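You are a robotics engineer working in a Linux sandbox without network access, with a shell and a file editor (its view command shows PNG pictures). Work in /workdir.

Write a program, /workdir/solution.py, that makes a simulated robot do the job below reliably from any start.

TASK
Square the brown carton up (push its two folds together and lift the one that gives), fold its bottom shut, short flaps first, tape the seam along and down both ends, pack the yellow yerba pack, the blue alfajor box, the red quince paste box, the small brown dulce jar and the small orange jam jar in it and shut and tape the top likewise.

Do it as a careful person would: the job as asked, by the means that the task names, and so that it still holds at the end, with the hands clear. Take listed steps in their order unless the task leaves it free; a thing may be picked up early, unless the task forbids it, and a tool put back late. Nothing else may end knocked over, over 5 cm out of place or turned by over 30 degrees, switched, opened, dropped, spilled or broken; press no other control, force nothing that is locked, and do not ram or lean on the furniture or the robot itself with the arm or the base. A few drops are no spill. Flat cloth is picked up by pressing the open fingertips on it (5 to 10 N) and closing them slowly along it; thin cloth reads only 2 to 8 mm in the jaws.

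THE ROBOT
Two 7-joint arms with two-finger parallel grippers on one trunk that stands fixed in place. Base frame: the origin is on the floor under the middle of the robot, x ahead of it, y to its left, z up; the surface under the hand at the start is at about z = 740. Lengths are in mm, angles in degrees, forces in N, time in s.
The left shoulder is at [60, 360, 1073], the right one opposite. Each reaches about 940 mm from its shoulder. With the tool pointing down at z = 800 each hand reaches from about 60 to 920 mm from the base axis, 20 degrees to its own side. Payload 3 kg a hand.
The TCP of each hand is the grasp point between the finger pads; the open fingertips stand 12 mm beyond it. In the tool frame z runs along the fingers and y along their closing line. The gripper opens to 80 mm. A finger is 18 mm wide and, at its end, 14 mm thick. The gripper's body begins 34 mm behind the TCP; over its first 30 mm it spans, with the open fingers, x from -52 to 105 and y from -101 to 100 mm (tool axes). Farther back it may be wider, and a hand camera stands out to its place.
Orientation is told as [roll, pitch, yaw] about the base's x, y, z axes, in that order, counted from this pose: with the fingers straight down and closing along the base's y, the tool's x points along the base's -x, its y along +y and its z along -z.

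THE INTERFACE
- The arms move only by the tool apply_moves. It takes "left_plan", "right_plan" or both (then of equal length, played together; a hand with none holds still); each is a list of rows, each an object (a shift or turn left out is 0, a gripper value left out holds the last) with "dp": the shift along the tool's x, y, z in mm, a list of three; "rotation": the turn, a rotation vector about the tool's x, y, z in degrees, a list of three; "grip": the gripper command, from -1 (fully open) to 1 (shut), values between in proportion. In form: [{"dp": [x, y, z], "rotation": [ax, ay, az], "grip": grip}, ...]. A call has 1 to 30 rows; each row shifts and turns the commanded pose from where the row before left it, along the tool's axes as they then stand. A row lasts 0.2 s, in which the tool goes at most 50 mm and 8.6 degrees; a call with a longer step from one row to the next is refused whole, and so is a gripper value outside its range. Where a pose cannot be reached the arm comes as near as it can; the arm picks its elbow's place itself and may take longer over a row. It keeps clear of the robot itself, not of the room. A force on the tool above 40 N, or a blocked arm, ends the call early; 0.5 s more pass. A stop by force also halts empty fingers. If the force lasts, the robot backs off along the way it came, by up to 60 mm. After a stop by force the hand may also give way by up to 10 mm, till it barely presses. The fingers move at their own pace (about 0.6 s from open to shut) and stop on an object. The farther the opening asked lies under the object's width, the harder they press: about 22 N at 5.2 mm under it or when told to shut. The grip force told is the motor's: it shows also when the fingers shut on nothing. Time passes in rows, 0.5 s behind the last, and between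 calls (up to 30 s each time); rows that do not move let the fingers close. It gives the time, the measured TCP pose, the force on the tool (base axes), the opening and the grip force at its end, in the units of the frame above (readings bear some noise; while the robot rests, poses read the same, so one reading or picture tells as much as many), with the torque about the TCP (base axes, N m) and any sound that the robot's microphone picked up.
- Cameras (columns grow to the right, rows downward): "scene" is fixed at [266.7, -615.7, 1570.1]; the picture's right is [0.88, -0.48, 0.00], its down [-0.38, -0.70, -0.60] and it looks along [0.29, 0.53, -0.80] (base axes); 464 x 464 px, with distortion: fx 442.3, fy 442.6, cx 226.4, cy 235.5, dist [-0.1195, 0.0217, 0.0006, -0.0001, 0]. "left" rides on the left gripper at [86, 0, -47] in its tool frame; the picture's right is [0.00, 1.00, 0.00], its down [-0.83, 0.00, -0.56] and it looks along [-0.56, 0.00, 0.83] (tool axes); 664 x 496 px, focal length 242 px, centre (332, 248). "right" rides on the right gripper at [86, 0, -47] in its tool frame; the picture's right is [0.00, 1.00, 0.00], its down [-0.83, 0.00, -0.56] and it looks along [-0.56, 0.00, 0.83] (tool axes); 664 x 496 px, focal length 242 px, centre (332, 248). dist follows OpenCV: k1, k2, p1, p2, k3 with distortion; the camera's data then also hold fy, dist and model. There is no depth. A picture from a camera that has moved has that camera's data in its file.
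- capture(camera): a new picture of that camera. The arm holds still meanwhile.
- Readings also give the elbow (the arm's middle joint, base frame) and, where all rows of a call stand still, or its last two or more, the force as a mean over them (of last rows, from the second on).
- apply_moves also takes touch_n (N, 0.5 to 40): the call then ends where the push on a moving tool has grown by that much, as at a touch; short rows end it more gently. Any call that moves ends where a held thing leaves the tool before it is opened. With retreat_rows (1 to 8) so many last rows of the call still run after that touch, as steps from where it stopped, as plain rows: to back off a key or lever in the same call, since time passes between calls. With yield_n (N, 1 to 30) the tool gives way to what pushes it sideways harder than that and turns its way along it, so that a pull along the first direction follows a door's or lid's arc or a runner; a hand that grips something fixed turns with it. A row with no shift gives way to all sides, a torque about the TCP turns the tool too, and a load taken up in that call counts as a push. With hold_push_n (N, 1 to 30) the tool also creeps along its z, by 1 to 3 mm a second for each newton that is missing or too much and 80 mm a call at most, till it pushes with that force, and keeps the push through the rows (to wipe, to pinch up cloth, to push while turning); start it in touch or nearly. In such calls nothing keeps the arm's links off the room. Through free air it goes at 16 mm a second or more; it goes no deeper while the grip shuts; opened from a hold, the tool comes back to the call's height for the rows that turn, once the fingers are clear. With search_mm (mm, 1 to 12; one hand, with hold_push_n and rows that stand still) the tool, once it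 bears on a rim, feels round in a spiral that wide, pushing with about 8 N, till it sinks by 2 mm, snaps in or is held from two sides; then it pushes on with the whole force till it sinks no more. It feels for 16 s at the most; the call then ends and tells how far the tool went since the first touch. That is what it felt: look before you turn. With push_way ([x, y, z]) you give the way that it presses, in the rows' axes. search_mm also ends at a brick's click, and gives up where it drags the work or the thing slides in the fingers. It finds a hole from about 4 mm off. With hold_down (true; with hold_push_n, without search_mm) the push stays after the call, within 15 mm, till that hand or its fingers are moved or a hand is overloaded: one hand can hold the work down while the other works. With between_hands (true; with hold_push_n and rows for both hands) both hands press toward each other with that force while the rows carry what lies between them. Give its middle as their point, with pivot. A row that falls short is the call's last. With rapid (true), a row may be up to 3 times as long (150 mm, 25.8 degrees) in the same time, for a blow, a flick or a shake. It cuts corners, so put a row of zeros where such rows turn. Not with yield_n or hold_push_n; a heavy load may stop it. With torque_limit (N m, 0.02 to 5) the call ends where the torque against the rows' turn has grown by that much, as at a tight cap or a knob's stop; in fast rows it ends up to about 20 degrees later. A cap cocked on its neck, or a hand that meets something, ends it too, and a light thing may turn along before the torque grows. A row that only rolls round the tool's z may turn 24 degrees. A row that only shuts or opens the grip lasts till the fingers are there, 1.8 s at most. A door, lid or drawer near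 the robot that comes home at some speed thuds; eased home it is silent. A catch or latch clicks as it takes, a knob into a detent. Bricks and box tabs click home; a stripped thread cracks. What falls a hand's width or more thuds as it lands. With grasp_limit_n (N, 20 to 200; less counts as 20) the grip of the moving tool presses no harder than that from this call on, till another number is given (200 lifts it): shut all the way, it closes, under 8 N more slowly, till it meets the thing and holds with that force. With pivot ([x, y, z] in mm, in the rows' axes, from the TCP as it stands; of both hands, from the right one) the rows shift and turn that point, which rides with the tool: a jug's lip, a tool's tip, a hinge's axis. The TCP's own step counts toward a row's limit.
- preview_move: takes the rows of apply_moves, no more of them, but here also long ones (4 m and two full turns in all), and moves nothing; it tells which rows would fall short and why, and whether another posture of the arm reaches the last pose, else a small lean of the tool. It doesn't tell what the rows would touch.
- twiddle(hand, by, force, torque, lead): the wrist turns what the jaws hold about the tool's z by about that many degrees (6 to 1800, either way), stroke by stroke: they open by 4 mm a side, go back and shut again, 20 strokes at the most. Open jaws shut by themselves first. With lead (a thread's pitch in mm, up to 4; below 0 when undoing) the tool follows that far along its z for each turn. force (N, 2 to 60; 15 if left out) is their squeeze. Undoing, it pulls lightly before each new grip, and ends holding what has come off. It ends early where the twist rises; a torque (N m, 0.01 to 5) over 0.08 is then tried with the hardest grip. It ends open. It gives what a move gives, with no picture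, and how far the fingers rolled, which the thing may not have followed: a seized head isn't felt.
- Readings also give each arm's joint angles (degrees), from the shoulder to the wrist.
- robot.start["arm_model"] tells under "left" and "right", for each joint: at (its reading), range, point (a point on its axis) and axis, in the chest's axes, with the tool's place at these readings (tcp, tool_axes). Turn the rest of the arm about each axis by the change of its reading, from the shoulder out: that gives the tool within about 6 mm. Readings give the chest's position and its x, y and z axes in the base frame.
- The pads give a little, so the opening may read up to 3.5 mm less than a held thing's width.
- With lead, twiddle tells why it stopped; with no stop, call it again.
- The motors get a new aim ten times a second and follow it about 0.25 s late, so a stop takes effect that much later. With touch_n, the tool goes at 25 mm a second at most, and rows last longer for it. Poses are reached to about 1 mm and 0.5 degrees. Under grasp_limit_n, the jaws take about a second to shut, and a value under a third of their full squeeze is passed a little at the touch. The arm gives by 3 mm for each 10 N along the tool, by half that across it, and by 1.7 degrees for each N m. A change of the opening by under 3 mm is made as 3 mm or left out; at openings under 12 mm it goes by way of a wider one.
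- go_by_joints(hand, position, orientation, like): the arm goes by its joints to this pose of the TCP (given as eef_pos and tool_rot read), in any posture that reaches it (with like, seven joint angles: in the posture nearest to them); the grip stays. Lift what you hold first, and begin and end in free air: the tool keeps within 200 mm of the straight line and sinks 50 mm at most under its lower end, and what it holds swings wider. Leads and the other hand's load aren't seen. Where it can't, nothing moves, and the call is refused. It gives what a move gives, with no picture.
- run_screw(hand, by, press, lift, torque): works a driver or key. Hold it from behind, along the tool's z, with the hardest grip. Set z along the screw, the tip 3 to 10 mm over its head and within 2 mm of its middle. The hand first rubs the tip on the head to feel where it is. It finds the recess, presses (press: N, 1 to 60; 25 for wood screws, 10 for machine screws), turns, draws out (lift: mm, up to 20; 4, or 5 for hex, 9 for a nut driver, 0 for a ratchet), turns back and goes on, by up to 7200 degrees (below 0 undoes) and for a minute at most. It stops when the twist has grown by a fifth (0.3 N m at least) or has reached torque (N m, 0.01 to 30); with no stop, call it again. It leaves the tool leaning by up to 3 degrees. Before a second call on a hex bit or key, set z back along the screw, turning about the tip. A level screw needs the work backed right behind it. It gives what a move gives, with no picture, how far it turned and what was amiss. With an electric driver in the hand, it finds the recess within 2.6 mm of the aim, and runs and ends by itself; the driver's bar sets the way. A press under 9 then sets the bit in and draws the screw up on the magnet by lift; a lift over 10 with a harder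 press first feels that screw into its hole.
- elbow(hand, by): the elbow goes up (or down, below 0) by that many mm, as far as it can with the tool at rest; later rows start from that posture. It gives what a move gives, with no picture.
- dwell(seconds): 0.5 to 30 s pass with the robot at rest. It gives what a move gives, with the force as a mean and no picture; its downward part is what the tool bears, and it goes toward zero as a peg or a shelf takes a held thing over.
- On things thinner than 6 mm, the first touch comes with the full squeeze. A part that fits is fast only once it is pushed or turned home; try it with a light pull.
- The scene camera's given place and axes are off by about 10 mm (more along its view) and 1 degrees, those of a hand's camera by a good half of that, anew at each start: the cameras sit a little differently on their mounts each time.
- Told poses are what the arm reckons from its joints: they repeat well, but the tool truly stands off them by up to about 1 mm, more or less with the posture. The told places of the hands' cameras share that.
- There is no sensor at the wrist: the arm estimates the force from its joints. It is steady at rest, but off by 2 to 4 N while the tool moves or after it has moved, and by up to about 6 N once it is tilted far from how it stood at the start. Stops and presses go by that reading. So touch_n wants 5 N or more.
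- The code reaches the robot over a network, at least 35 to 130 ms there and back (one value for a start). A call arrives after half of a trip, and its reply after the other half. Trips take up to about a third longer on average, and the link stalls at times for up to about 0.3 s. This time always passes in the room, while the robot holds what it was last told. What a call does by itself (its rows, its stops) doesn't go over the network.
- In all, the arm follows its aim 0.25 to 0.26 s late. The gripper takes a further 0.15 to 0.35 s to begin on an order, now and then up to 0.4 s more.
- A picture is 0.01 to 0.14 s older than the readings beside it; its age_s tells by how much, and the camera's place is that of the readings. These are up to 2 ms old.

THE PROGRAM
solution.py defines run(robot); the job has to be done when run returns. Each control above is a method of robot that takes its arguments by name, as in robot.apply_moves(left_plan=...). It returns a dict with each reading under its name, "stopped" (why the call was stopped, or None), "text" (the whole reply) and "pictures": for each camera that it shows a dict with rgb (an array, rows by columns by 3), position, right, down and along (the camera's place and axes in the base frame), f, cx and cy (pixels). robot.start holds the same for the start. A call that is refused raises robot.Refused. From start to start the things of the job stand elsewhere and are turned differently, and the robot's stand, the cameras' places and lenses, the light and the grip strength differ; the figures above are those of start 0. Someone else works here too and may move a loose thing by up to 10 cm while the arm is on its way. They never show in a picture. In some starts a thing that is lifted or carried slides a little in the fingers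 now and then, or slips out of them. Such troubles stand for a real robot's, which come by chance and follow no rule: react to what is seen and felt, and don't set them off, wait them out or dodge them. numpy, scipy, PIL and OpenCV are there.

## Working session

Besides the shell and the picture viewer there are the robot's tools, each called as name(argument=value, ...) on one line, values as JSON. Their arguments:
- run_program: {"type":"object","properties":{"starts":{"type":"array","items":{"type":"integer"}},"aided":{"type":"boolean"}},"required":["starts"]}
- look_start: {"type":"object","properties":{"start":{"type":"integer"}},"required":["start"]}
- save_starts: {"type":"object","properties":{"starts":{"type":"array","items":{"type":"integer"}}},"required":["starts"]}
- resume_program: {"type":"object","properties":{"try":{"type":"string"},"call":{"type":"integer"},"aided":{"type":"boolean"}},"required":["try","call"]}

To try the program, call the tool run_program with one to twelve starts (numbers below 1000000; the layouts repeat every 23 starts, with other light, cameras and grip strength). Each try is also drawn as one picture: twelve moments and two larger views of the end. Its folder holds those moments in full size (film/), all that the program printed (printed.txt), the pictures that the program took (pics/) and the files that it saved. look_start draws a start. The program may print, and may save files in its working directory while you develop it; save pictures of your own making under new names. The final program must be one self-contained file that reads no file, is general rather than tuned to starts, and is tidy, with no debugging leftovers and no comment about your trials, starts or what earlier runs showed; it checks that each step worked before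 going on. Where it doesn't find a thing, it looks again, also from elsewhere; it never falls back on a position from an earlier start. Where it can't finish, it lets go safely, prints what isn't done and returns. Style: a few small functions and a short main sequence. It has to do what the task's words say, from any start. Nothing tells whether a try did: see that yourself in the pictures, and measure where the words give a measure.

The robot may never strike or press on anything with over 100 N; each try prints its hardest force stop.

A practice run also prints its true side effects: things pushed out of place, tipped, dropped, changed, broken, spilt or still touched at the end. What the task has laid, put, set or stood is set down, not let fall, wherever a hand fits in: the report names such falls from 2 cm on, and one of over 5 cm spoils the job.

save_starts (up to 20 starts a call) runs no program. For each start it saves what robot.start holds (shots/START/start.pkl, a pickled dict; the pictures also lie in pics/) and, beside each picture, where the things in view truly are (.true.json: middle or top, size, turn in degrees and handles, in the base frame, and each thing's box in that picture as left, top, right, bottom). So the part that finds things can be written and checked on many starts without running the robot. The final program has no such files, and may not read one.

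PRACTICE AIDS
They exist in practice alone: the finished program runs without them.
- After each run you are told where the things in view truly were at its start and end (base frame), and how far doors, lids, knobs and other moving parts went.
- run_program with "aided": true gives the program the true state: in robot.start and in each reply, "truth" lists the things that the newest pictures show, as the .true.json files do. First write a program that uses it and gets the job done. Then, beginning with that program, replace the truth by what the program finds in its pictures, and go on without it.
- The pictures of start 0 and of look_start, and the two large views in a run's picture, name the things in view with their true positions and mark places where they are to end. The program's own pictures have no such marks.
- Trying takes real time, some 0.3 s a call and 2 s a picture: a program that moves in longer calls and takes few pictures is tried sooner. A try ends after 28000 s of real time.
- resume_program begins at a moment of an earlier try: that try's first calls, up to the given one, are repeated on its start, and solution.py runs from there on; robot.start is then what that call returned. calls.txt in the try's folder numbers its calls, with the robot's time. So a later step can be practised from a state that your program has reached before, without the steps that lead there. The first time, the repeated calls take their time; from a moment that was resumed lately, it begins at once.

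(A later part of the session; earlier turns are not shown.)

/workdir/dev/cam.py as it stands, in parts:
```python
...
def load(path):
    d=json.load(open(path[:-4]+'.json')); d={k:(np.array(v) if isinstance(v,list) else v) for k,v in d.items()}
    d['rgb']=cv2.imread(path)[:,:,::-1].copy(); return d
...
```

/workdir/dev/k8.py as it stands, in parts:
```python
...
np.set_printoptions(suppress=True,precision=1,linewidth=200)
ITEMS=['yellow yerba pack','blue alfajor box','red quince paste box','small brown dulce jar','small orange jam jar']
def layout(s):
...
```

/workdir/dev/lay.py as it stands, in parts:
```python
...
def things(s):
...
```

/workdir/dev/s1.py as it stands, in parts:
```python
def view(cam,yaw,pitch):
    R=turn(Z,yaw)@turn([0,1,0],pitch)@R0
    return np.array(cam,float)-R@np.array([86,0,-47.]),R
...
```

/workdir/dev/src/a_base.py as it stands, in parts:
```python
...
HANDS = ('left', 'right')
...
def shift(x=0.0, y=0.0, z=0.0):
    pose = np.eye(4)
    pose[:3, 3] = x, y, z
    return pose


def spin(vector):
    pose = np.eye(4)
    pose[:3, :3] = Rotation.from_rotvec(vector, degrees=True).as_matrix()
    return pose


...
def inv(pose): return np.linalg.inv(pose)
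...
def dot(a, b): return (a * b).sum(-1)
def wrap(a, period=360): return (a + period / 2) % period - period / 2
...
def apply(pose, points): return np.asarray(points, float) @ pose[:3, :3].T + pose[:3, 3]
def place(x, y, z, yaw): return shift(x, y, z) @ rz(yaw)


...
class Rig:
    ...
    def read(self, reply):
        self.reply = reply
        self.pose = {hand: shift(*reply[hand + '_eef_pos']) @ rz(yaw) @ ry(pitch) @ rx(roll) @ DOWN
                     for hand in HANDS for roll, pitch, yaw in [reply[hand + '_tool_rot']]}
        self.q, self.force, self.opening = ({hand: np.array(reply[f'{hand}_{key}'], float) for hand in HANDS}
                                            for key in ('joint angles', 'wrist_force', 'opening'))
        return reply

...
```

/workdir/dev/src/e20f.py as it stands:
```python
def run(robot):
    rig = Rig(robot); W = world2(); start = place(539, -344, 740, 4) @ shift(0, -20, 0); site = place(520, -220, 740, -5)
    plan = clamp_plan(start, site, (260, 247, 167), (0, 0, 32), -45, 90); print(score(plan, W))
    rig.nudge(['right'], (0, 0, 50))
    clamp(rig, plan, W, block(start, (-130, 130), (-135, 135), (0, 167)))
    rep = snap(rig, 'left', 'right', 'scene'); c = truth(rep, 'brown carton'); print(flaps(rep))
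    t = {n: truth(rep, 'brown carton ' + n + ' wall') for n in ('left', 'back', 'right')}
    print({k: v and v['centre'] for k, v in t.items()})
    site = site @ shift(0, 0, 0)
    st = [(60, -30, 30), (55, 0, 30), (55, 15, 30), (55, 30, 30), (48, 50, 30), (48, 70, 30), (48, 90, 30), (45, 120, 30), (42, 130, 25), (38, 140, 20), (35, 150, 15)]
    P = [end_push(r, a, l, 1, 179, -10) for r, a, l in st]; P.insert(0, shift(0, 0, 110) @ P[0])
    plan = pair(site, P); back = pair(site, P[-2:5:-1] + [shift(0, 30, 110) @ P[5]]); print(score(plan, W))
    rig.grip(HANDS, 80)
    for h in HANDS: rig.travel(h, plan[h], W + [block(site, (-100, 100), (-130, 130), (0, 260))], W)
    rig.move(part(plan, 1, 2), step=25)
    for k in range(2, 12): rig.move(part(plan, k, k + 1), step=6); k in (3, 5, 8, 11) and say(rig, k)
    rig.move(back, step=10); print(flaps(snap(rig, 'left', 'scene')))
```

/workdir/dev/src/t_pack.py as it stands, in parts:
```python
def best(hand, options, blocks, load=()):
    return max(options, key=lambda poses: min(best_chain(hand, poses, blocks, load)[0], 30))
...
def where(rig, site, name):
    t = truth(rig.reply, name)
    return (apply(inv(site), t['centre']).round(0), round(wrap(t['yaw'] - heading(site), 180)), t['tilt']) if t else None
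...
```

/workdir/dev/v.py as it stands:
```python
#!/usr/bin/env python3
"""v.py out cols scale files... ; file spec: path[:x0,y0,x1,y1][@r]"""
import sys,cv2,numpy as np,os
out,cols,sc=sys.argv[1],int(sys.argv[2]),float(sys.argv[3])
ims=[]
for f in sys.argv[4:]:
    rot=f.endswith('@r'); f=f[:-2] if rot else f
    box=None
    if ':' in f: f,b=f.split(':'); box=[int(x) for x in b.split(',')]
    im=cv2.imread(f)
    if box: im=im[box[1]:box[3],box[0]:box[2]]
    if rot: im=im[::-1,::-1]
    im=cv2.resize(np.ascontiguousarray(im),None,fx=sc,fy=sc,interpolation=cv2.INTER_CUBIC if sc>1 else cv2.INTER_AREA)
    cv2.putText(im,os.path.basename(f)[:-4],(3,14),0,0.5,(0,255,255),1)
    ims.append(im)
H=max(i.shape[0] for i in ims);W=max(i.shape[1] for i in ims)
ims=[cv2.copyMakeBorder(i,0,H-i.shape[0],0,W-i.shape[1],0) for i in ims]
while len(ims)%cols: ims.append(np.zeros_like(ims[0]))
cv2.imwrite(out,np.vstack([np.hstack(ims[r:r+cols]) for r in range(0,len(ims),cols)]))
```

View /workdir/dev/a.png

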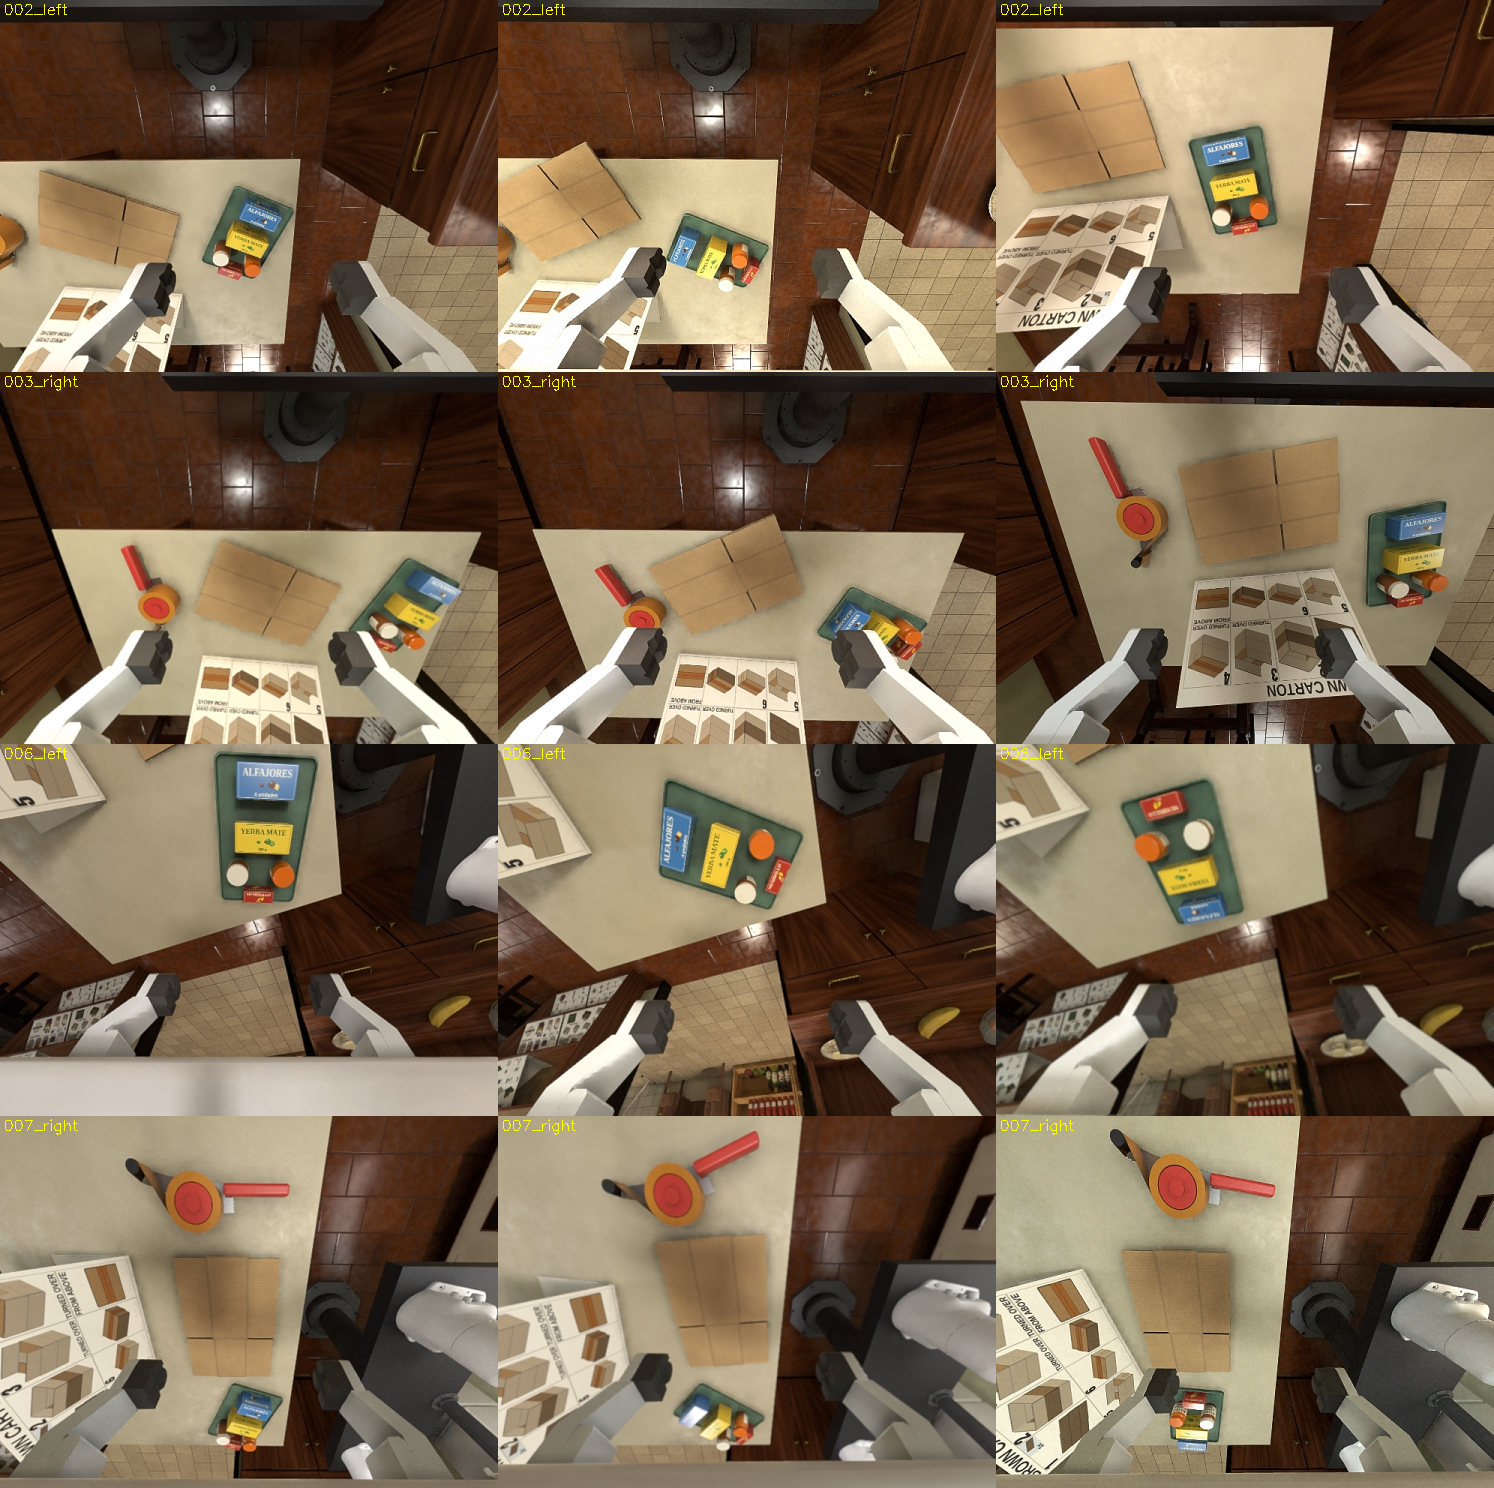

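```bash
cd /workdir/dev; cat > src/b_cam.py <<'E'


# ---------------------------------------------------------------- pictures

class View:
    """A picture from a hand camera."""

    def __init__(self, hand, picture, mounts):
        self.hand, self.mounts, self.rgb = hand, mounts, np.asarray(picture['rgb'], np.uint8)
        self.focal, self.centre = picture['f'], np.array([picture['cx'], picture['cy']]) - 0.5
        self.told = shift(*picture['position'])
        self.told[:3, :3] = np.column_stack([picture['right'], picture['down'], picture['along']])

    @property
    def pose(self):
        return self.told @ self.mounts[self.hand]

    def project(self, points):
        pose = self.pose
        p = (points - pose[:3, 3]) @ pose[:3, :3]
        return self.centre + self.focal * p[..., :2] / np.maximum(p[..., 2:], 5)

    def features(self):
        keys, codes = cv2.SIFT_create(1500, contrastThreshold=0.015, enable_precise_upscale=True).detectAndCompute(
            cv2.cvtColor(self.rgb, cv2.COLOR_RGB2GRAY), None)
        spots = (np.array([k.pt for k in keys]) - self.centre) / self.focal
        return np.column_stack([spots, np.ones(len(spots))]), np.sqrt(codes / codes.sum(1, keepdims=True))


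def ray_miss(a, rays_a, b, rays_b):
    """By how much (about pixels) the rays of two cameras miss each other."""
    between = inv(a) @ b
    essential = np.cross(between[:3, 3], between[:3, :3].T).T
    line_a, line_b = rays_b @ essential.T, rays_a @ essential
    return 240 * dot(rays_a, line_a) / np.sqrt(dot(line_a[..., :2], line_a[..., :2]) + dot(line_b[..., :2], line_b[..., :2]))


def calibrate(views, mounts):
    """Finds how the hand cameras really sit, from spots that several pictures share."""
    found = [view.features() for view in views]

    def residuals(x):
        mounts.update({hand: shift(*e[:3]) @ spin(e[3:] / 10) for hand, e in zip(HANDS, x.reshape(2, 6))})
        return np.concatenate([ray_miss(a.pose, p, b.pose, q) for a, p, b, q in matches] + [x / 15])

    x = np.zeros(12)
    for gate, scale in ((14, 2), (4, 0.7), (1.5, 0.4)):
        matches = []
        for i, j in zip(*np.triu_indices(len(views), 1)):
            (p, codes_p), (q, codes_q) = found[i], found[j]
            unlike = np.sqrt(np.maximum(2 - 2 * codes_p @ codes_q.T, 0))
            unlike[np.abs(ray_miss(views[i].pose, p[:, None], views[j].pose, q[None])) > gate] = 2
            best, (first, second) = unlike.argmin(1), np.partition(unlike, 1, 1)[:, :2].T
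            good = (first < 0.45) & (first < 0.75 * second) & (unlike.argmin(0)[best] == np.arange(len(p)))
            matches.append((views[i], p[good], views[j], q[best[good]]))
        fit = least_squares(residuals, x, loss='cauchy', f_scale=scale)
        x = fit.x
    return residuals(x), fit
E
cat > p0.py <<'E'
import sys,json,glob,time,numpy as np,cv2
SRC='/workdir/dev/src/'
for f in ('a_base','b_cam'): exec(open(SRC+f+'.py').read())
np.set_printoptions(suppress=True,precision=1,linewidth=200)
from cam import load
from lay import things
def layout(s):
    T=things(s); T.update(json.load(open(f'/workdir/runs/034_start{s}/T.json'))); return T
def views_of(d,mounts,skip0=True):
    return [View(f.split('_')[-1][:-4],load(f),mounts) for f in sorted(glob.glob(d+'/pics/*.png')) if 'scene' not in f and not(skip0 and '/000_' in f)]
E
cat > p1.py <<'E'
from p0 import *
import pickle
M={}
for s in range(12):
    t=time.time(); mounts={h:np.eye(4) for h in HANDS}; V=views_of(f'/workdir/runs/034_start{s}',mounts)
    r,fit=calibrate(V,mounts); sd=np.sqrt(np.diag(np.linalg.inv(fit.jac.T@fit.jac)))*0.4
    print(s,len(r),np.median(abs(r)).round(2),fit.x,sd[:6],round(time.time()-t)); M[s]=mounts
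pickle.dump(M,open('mounts034.pkl','wb'))
E
python3 p1.py
```

```text
0 1163 0.36 [-7.6  2.1  1.5  2.6 -3.1 -0.8  2.1  7.1 -4.3 -1.   1.7 -2.4] [0.1 0.2 0.2 0.2 0.1 0.2] 5
1 1177 0.36 [-1.6 -3.4  6.6 -1.   0.4  4.9 -1.  -1.8  8.5 -4.1 -1.4 -3.7] [0.1 0.3 0.3 0.2 0.1 0.3] 5
2 1887 0.35 [ 5.8  2.7  1.4  0.1  2.8 -0.8 -0.4  1.2  3.3  1.7  0.4  2.1] [0.1 0.2 0.2 0.2 0.1 0.2] 7
3 1325 0.44 [  1.5   1.  -11.   -3.6   2.3  -2.2  -0.4   3.6  -1.   -0.    6.4  -4.8] [0.1 0.3 0.3 0.2 0.2 0.3] 5
4 680 0.38 [ 1.2  1.8  0.5  0.5  3.8 -4.  -2.5  1.5 11.8  1.8 -3.4 -4.6] [0.2 0.4 0.6 0.2 0.2 0.3] 4
5 2123 0.36 [-2.8 -1.7  0.5 -4.9  4.1 -3.  -0.5  3.3  5.4  0.1 -2.2  2.9] [0.1 0.1 0.2 0.1 0.1 0.2] 8
6 1276 0.46 [ -0.    7.9 -10.8   3.   -1.6  -8.   -5.5   2.1 -12.4   2.   -0.2  -0.7] [0.1 0.2 0.3 0.2 0.1 0.2] 6
7 1433 0.35 [-2.5  2.5  2.   7.8  0.   1.4  2.   5.9  1.1  1.6  4.5  2.1] [0.1 0.2 0.2 0.2 0.1 0.2] 6
8 1979 0.36 [-2.7 -0.3 10.3 -5.9 -1.8 -3.   0.2 -4.7  1.3 -2.2  1.3  2.9] [0.1 0.2 0.3 0.2 0.1 0.2] 7
9 926 0.3 [-2.8 -4.4  8.7 -2.1  0.7 -0.8  0.4 -2.8  1.8  3.   5.2 -2.3] [0.2 0.3 0.3 0.2 0.2 0.3] 4
10 1315 0.31 [-0.3 -3.8 -5.7 -0.4 -2.5  1.9  3.4  1.   6.2 -2.5 -0.3  4.4] [0.1 0.3 0.3 0.2 0.1 0.2] 6
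11 746 0.37 [-4.2 10.4  5.9  5.5 -3.8 -1.3  2.9 -3.2 -5.2 -1.3  0.1  1.4] [0.2 0.4 0.4 0.3 0.2 0.3] 5
```

```bash
cd /workdir/dev; cat > p2.py <<'E'
from p0 import *
import pickle
M=pickle.load(open('mounts034.pkl','rb'))
def ortho(v,F,xr,yr,res):
    xs,ys=np.meshgrid(np.arange(*xr,res),np.arange(yr[1],yr[0],-res)); uv=v.project(apply(F,np.stack([xs,ys,0*xs],-1))).astype(np.float32)
    return cv2.remap(v.rgb,uv[...,0],uv[...,1],cv2.INTER_CUBIC)
rows=[]
for s in (5,2):
    V=views_of(f'/workdir/runs/034_start{s}',M[s]); T=layout(s); row=[]
    t=T['green parts tray']; F=place(*t['centre'][:2],812,t['yaw'])
    for k in (2,4):
        im=ortho(V[k],F,(-120,120),(-160,160),0.8)
        for n in ('small brown dulce jar','small orange jam jar'):
            p=apply(inv(F),T[n]['centre']); cv2.circle(im,(int((p[0]+120)/.8*16),int((160-p[1])/.8*16)),int(25.5/.8*16),(0,255,255),1,cv2.LINE_AA,4)
        row.append(im)
    t=T['red tape gun']; F=place(*t['centre'][:2],798,t['yaw']+90)
    for k in (3,):
        row.append(ortho(V[k],F,(-120,120),(-160,160),0.8))
    rows.append(np.hstack(row))
cv2.imwrite('a.png',np.hstack(rows)[:,:,::-1])
E
python3 p2.py; ls ../runs/005_start19/pics | head -30 | tr '\n' ' '; python3 v.py b.png 3 0.8 $(ls ../runs/005_start19/pics/*right.png | tail -n +2| head -3)  $(ls ../runs/045_start2/pics/*left.png | tail -3)
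```

```text
000_left.json 000_left.png 000_right.json 000_right.png 000_scene.json 000_scene.png 002_right.json 002_right.png 004_right.json 004_right.png 007_right.json 007_right.png 009_right.json 009_right.png 012_right.json 012_right.png 015_right.json 015_right.png 018_right.json 018_right.png 020_right.json 020_right.png 023_right.json 023_right.png 024_scene.json 024_scene.png 
```

View /workdir/dev/a.png

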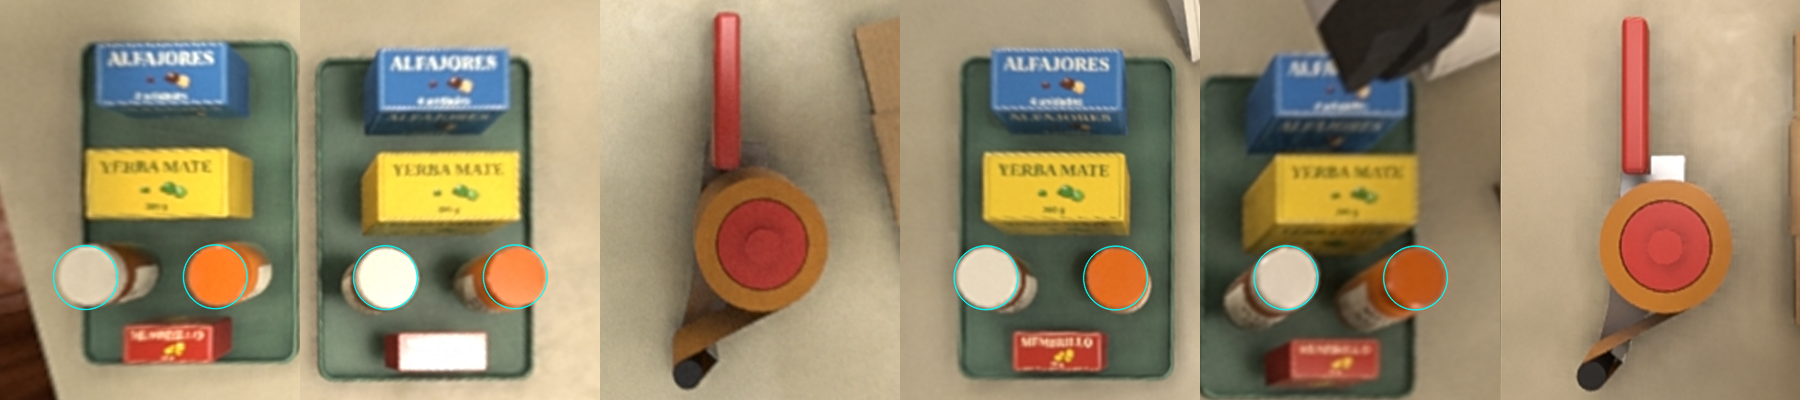

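View /workdir/dev/b.png

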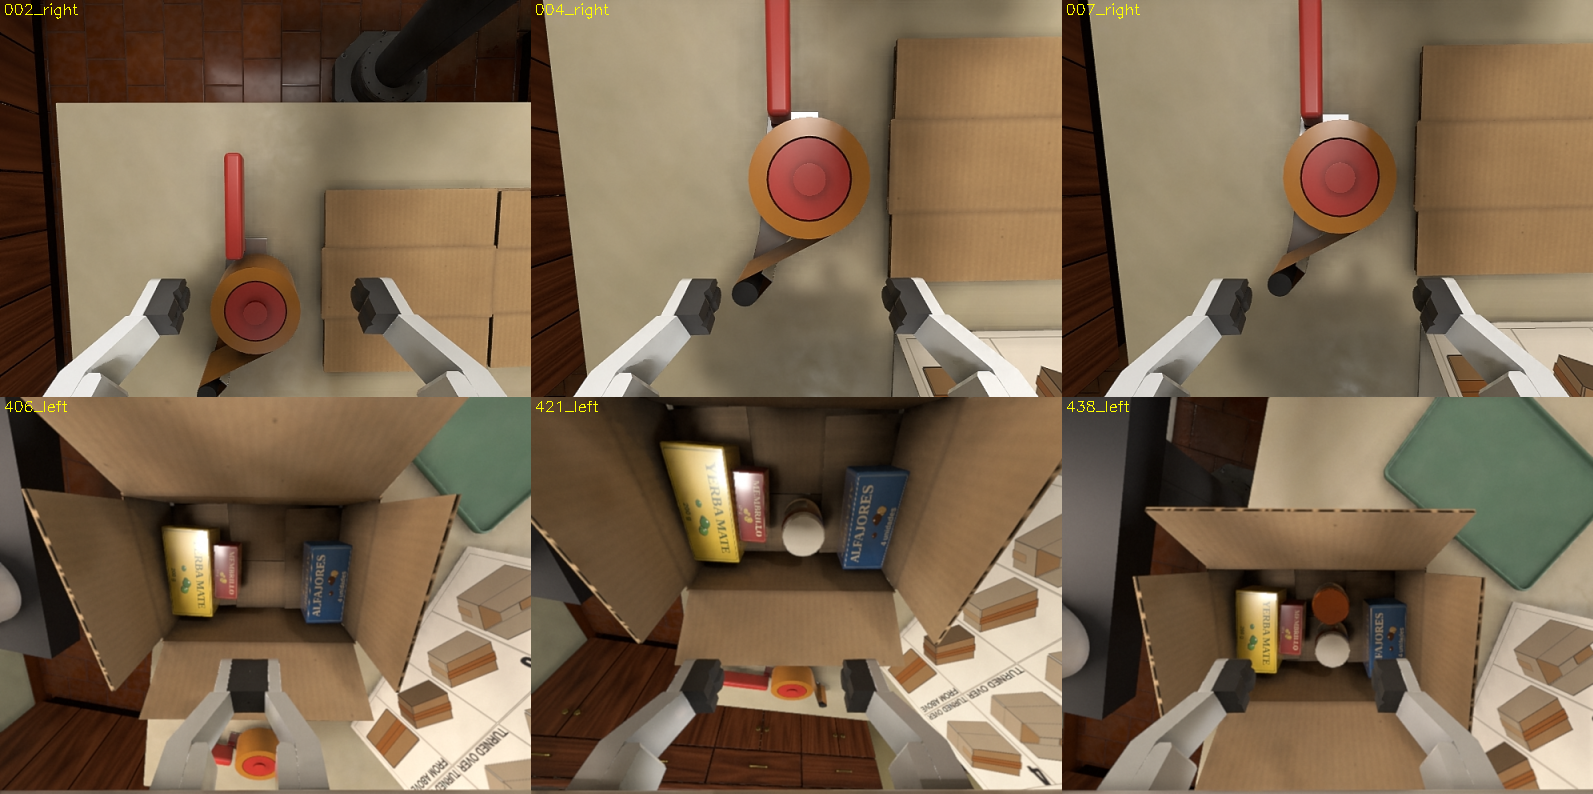

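```bash
cd /workdir/dev; cat > p3.py <<'E'
from p0 import *
import pickle
M=pickle.load(open('mounts034.pkl','rb'))
import matplotlib; matplotlib.use('Agg'); import matplotlib.pyplot as plt
def samp(v,F,xr,yr,n=60):
    rng=np.random.default_rng(0); P=np.column_stack([rng.uniform(*xr,n),rng.uniform(*yr,n),np.zeros(n)]); uv=v.project(apply(F,P)).round().astype(int)
    ok=(uv>0).all(1)&(uv[:,0]<664)&(uv[:,1]<300); return cv2.GaussianBlur(v.rgb,(0,0),1)[uv[ok,1],uv[ok,0]].astype(float)
C={}
for s in range(12):
    V=views_of(f'/workdir/runs/034_start{s}',M[s]); T=layout(s); F=lambda n,z:place(*T[n]['centre'][:2],z,T[n]['yaw'])
    out=[]
    for h in HANDS:
        tab=np.vstack([samp(v,F('red tape gun',740),(-100,150),(-130,-75)) for v in V if v.hand==h]+[samp(v,F('brown carton',740),(-150,-125),(-100,100)) for v in V if v.hand==h]); tab=tab[(tab.max(1)<240)&(tab.min(1)>60)]
        m=np.median(tab/tab[:,1:2],0); out.append((m*100).round()); gain=np.array([1.06,1,0.8])/m
        for v in V:
            if v.hand!=h: continue
            for k,a in dict(table=(F('red tape gun',740),(-100,150),(-130,-75)),card=(F('brown carton',747),(-110,270),(-120,120)),yellow=(F('yellow yerba pack',805),(-50,50),(-22,22)),blue=(F('blue alfajor box',797),(-50,50),(-22,22)),
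                 red=(F('red quince paste box',790),(-32,32),(-12,12)),white=(F('small brown dulce jar',812),(-14,14),(-14,14)),lid=(F('small orange jam jar',812),(-14,14),(-14,14)),disc=(F('red tape gun',798),(15,55),(-11,29)),roll=(F('red tape gun',798),(25,45),(51,57)),
                 handle=(F('red tape gun',782),(-145,-35),(-21,-13)),tray=(F('green parts tray',745),(-90,-70),(-100,100))).items():
                C.setdefault(k,[]).append(samp(v,*a,30)*gain)
            rng=np.random.default_rng(1); C.setdefault('any',[]).append(cv2.GaussianBlur(v.rgb,(0,0),1).reshape(-1,3)[rng.integers(0,664*496,150)]*gain)
    print(s,out)
fig,ax=plt.subplots(1,2,figsize=(16,7)); cols=dict(any='0.7',table='k',card='saddlebrown',yellow='y',blue='b',red='r',white='c',lid='orange',disc='m',roll='lime',handle='pink',tray='g')
for k in cols:
    a=np.vstack(C[k]); hsv=cv2.cvtColor((a/255).astype(np.float32)[None],cv2.COLOR_RGB2HSV)[0]; h=wrap(hsv[:,0]-120)+120
    ax[0].scatter(h,hsv[:,1],s=2,c=cols[k]); ax[1].scatter(h,hsv[:,1],s=2,c=cols[k])
ax[0].set_xlim(-30,240); ax[1].set_xlim(-12,70); plt.tight_layout(); plt.savefig('a.png',dpi=90)
E
python3 p3.py
```

```text
Traceback (most recent call last):
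  File "/workdir/dev/p3.py", line 4, in <module>
    import matplotlib; matplotlib.use('Agg'); import matplotlib.pyplot as plt
    ^^^^^^^^^^^^^^^^^
ModuleNotFoundError: No module named 'matplotlib'
```

View /workdir/dev/a.png

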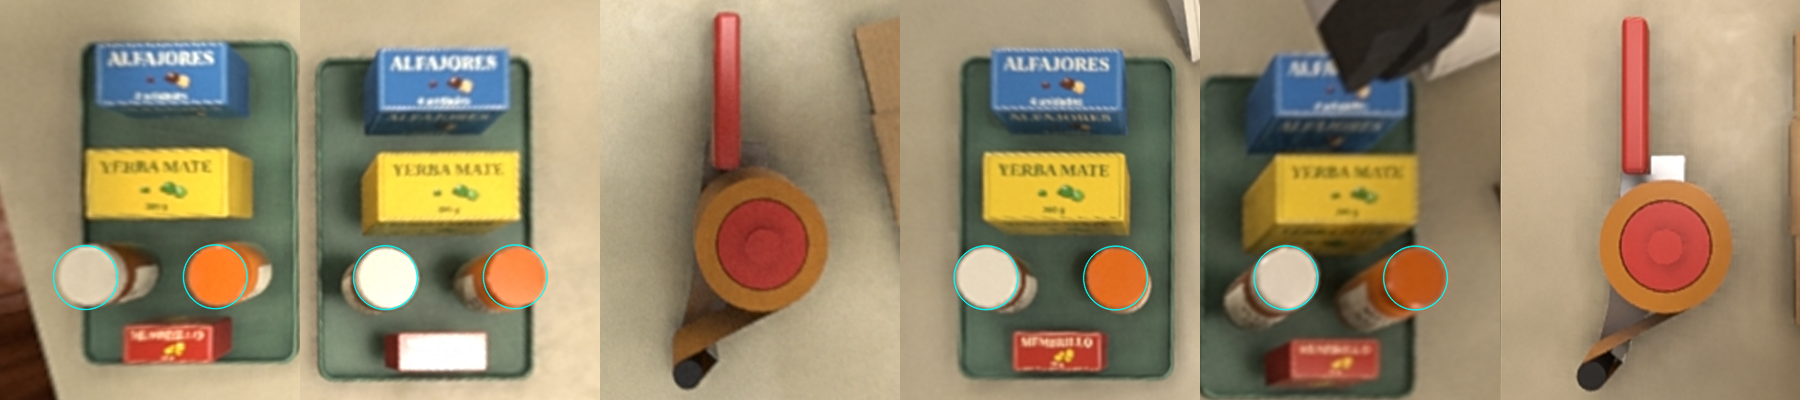

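```bash
cd /workdir/dev; python3 - <<'E'
s=open('p3.py').read()
s=s.replace("import matplotlib; matplotlib.use('Agg'); import matplotlib.pyplot as plt\n","")
s=s[:s.index("fig,ax=")]+'''cols=dict(any=(200,200,200),table=(0,0,0),card=(20,70,140),yellow=(0,200,200),blue=(255,0,0),red=(0,0,255),white=(255,200,0),lid=(0,140,255),disc=(255,0,255),roll=(0,255,0),handle=(180,150,255),tray=(0,120,0))
im=np.full((520,1400,3),255,np.uint8)
def X(h): return np.where(h<70,(h+15)*12,1020+(h-70)*2.2)
for h in list(range(-10,70,10))+list(range(70,240,30)): x=int(X(np.array(h))); cv2.line(im,(x,0),(x,500),(230,230,230)); cv2.putText(im,str(h),(x-8,515),0,0.45,(0,0,0))
for q in range(10): cv2.line(im,(0,500-q*50),(1400,500-q*50),(230,230,230)); cv2.putText(im,f'{q/10}',(0,498-q*50),0,0.45,(0,0,0))
for k in cols:
    a=np.vstack(C[k]); hsv=cv2.cvtColor((a/255).astype(np.float32)[None],cv2.COLOR_RGB2HSV)[0]; h=wrap(hsv[:,0]-120)+120
    for x,y in zip(X(h),500-hsv[:,1]*500): cv2.circle(im,(int(x),int(y)),1,cols[k],-1)
cv2.imwrite('a.png',im)
'''
open('p3.py','w').write(s)
E
python3 p3.py | tr -d '\n' | sed 's/array//g'
```

```text
0 [([109., 100.,  80.]), ([111., 100.,  80.])]1 [([109., 100.,  81.]), ([108., 100.,  79.])]2 [([112., 100.,  80.]), ([113., 100.,  79.])]3 [([111., 100.,  79.]), ([109., 100.,  81.])]Traceback (most recent call last):
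  File "/workdir/dev/p3.py", line 18, in <module>
    handle=(F('red tape gun',782),(-145,-35),(-21,-13)),tray=(F('green parts tray',745),(-90,-70),(-100,100))).items():
                                                              ~^^^^^^^^^^^^^^^^^^^^^^^^
  File "/workdir/dev/p3.py", line 9, in <lambda>
    V=views_of(f'/workdir/runs/034_start{s}',M[s]); T=layout(s); F=lambda n,z:place(*T[n]['centre'][:2],z,T[n]['yaw'])
                                                                                     ~^^^
KeyError: 'green parts tray'
```

View /workdir/dev/a.png

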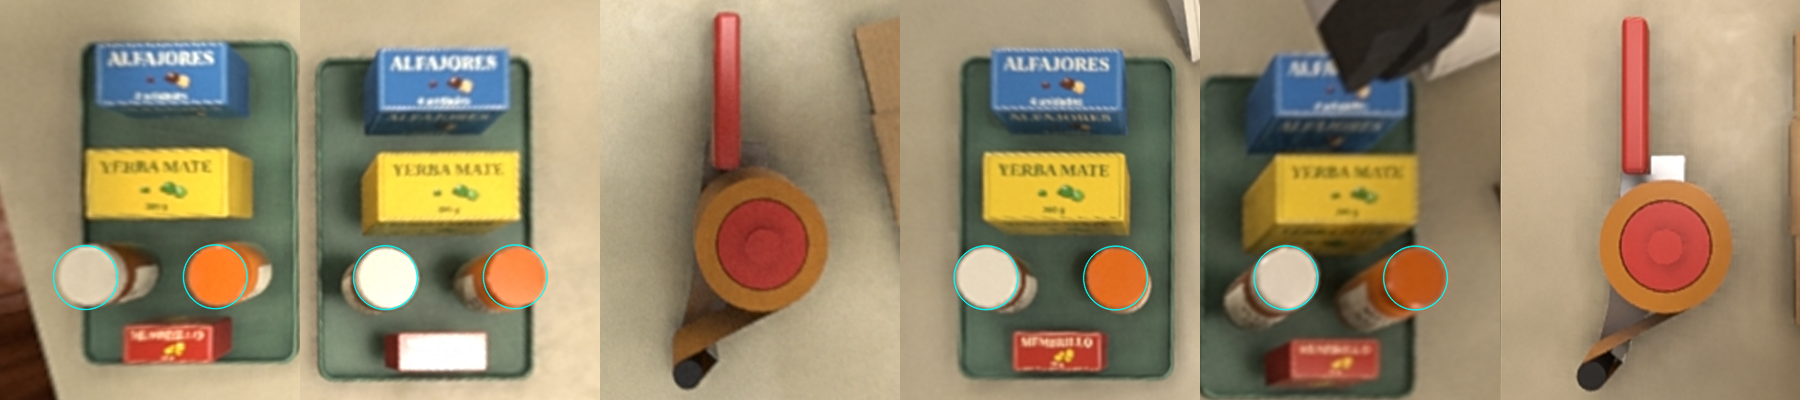

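```bash
cd /workdir/dev; sed -i 's/for s in range(12):/for s in (0,1,2,3,5,6,7,8,9,10,11):/; s/gain=np.array(\[1.06,1,0.8\])\/m/gain=np.array([1.1,1,0.8])\/m/' p3.py; rm a.png; python3 p3.py | tr -d '\n' | sed 's/array//g'
```

```text
0 [([109., 100.,  80.]), ([111., 100.,  80.])]1 [([109., 100.,  81.]), ([108., 100.,  79.])]2 [([112., 100.,  80.]), ([113., 100.,  79.])]3 [([111., 100.,  79.]), ([109., 100.,  81.])]5 [([109., 100.,  82.]), ([108., 100.,  83.])]6 [([108., 100.,  83.]), ([108., 100.,  81.])]7 [([112., 100.,  77.]), ([109., 100.,  82.])]8 [([109., 100.,  80.]), ([108., 100.,  81.])]9 [([112., 100.,  80.]), ([109., 100.,  80.])]10 [([111., 100.,  80.]), ([117., 100.,  78.])]11 [([109., 100.,  79.]), ([106., 100.,  80.])]
```

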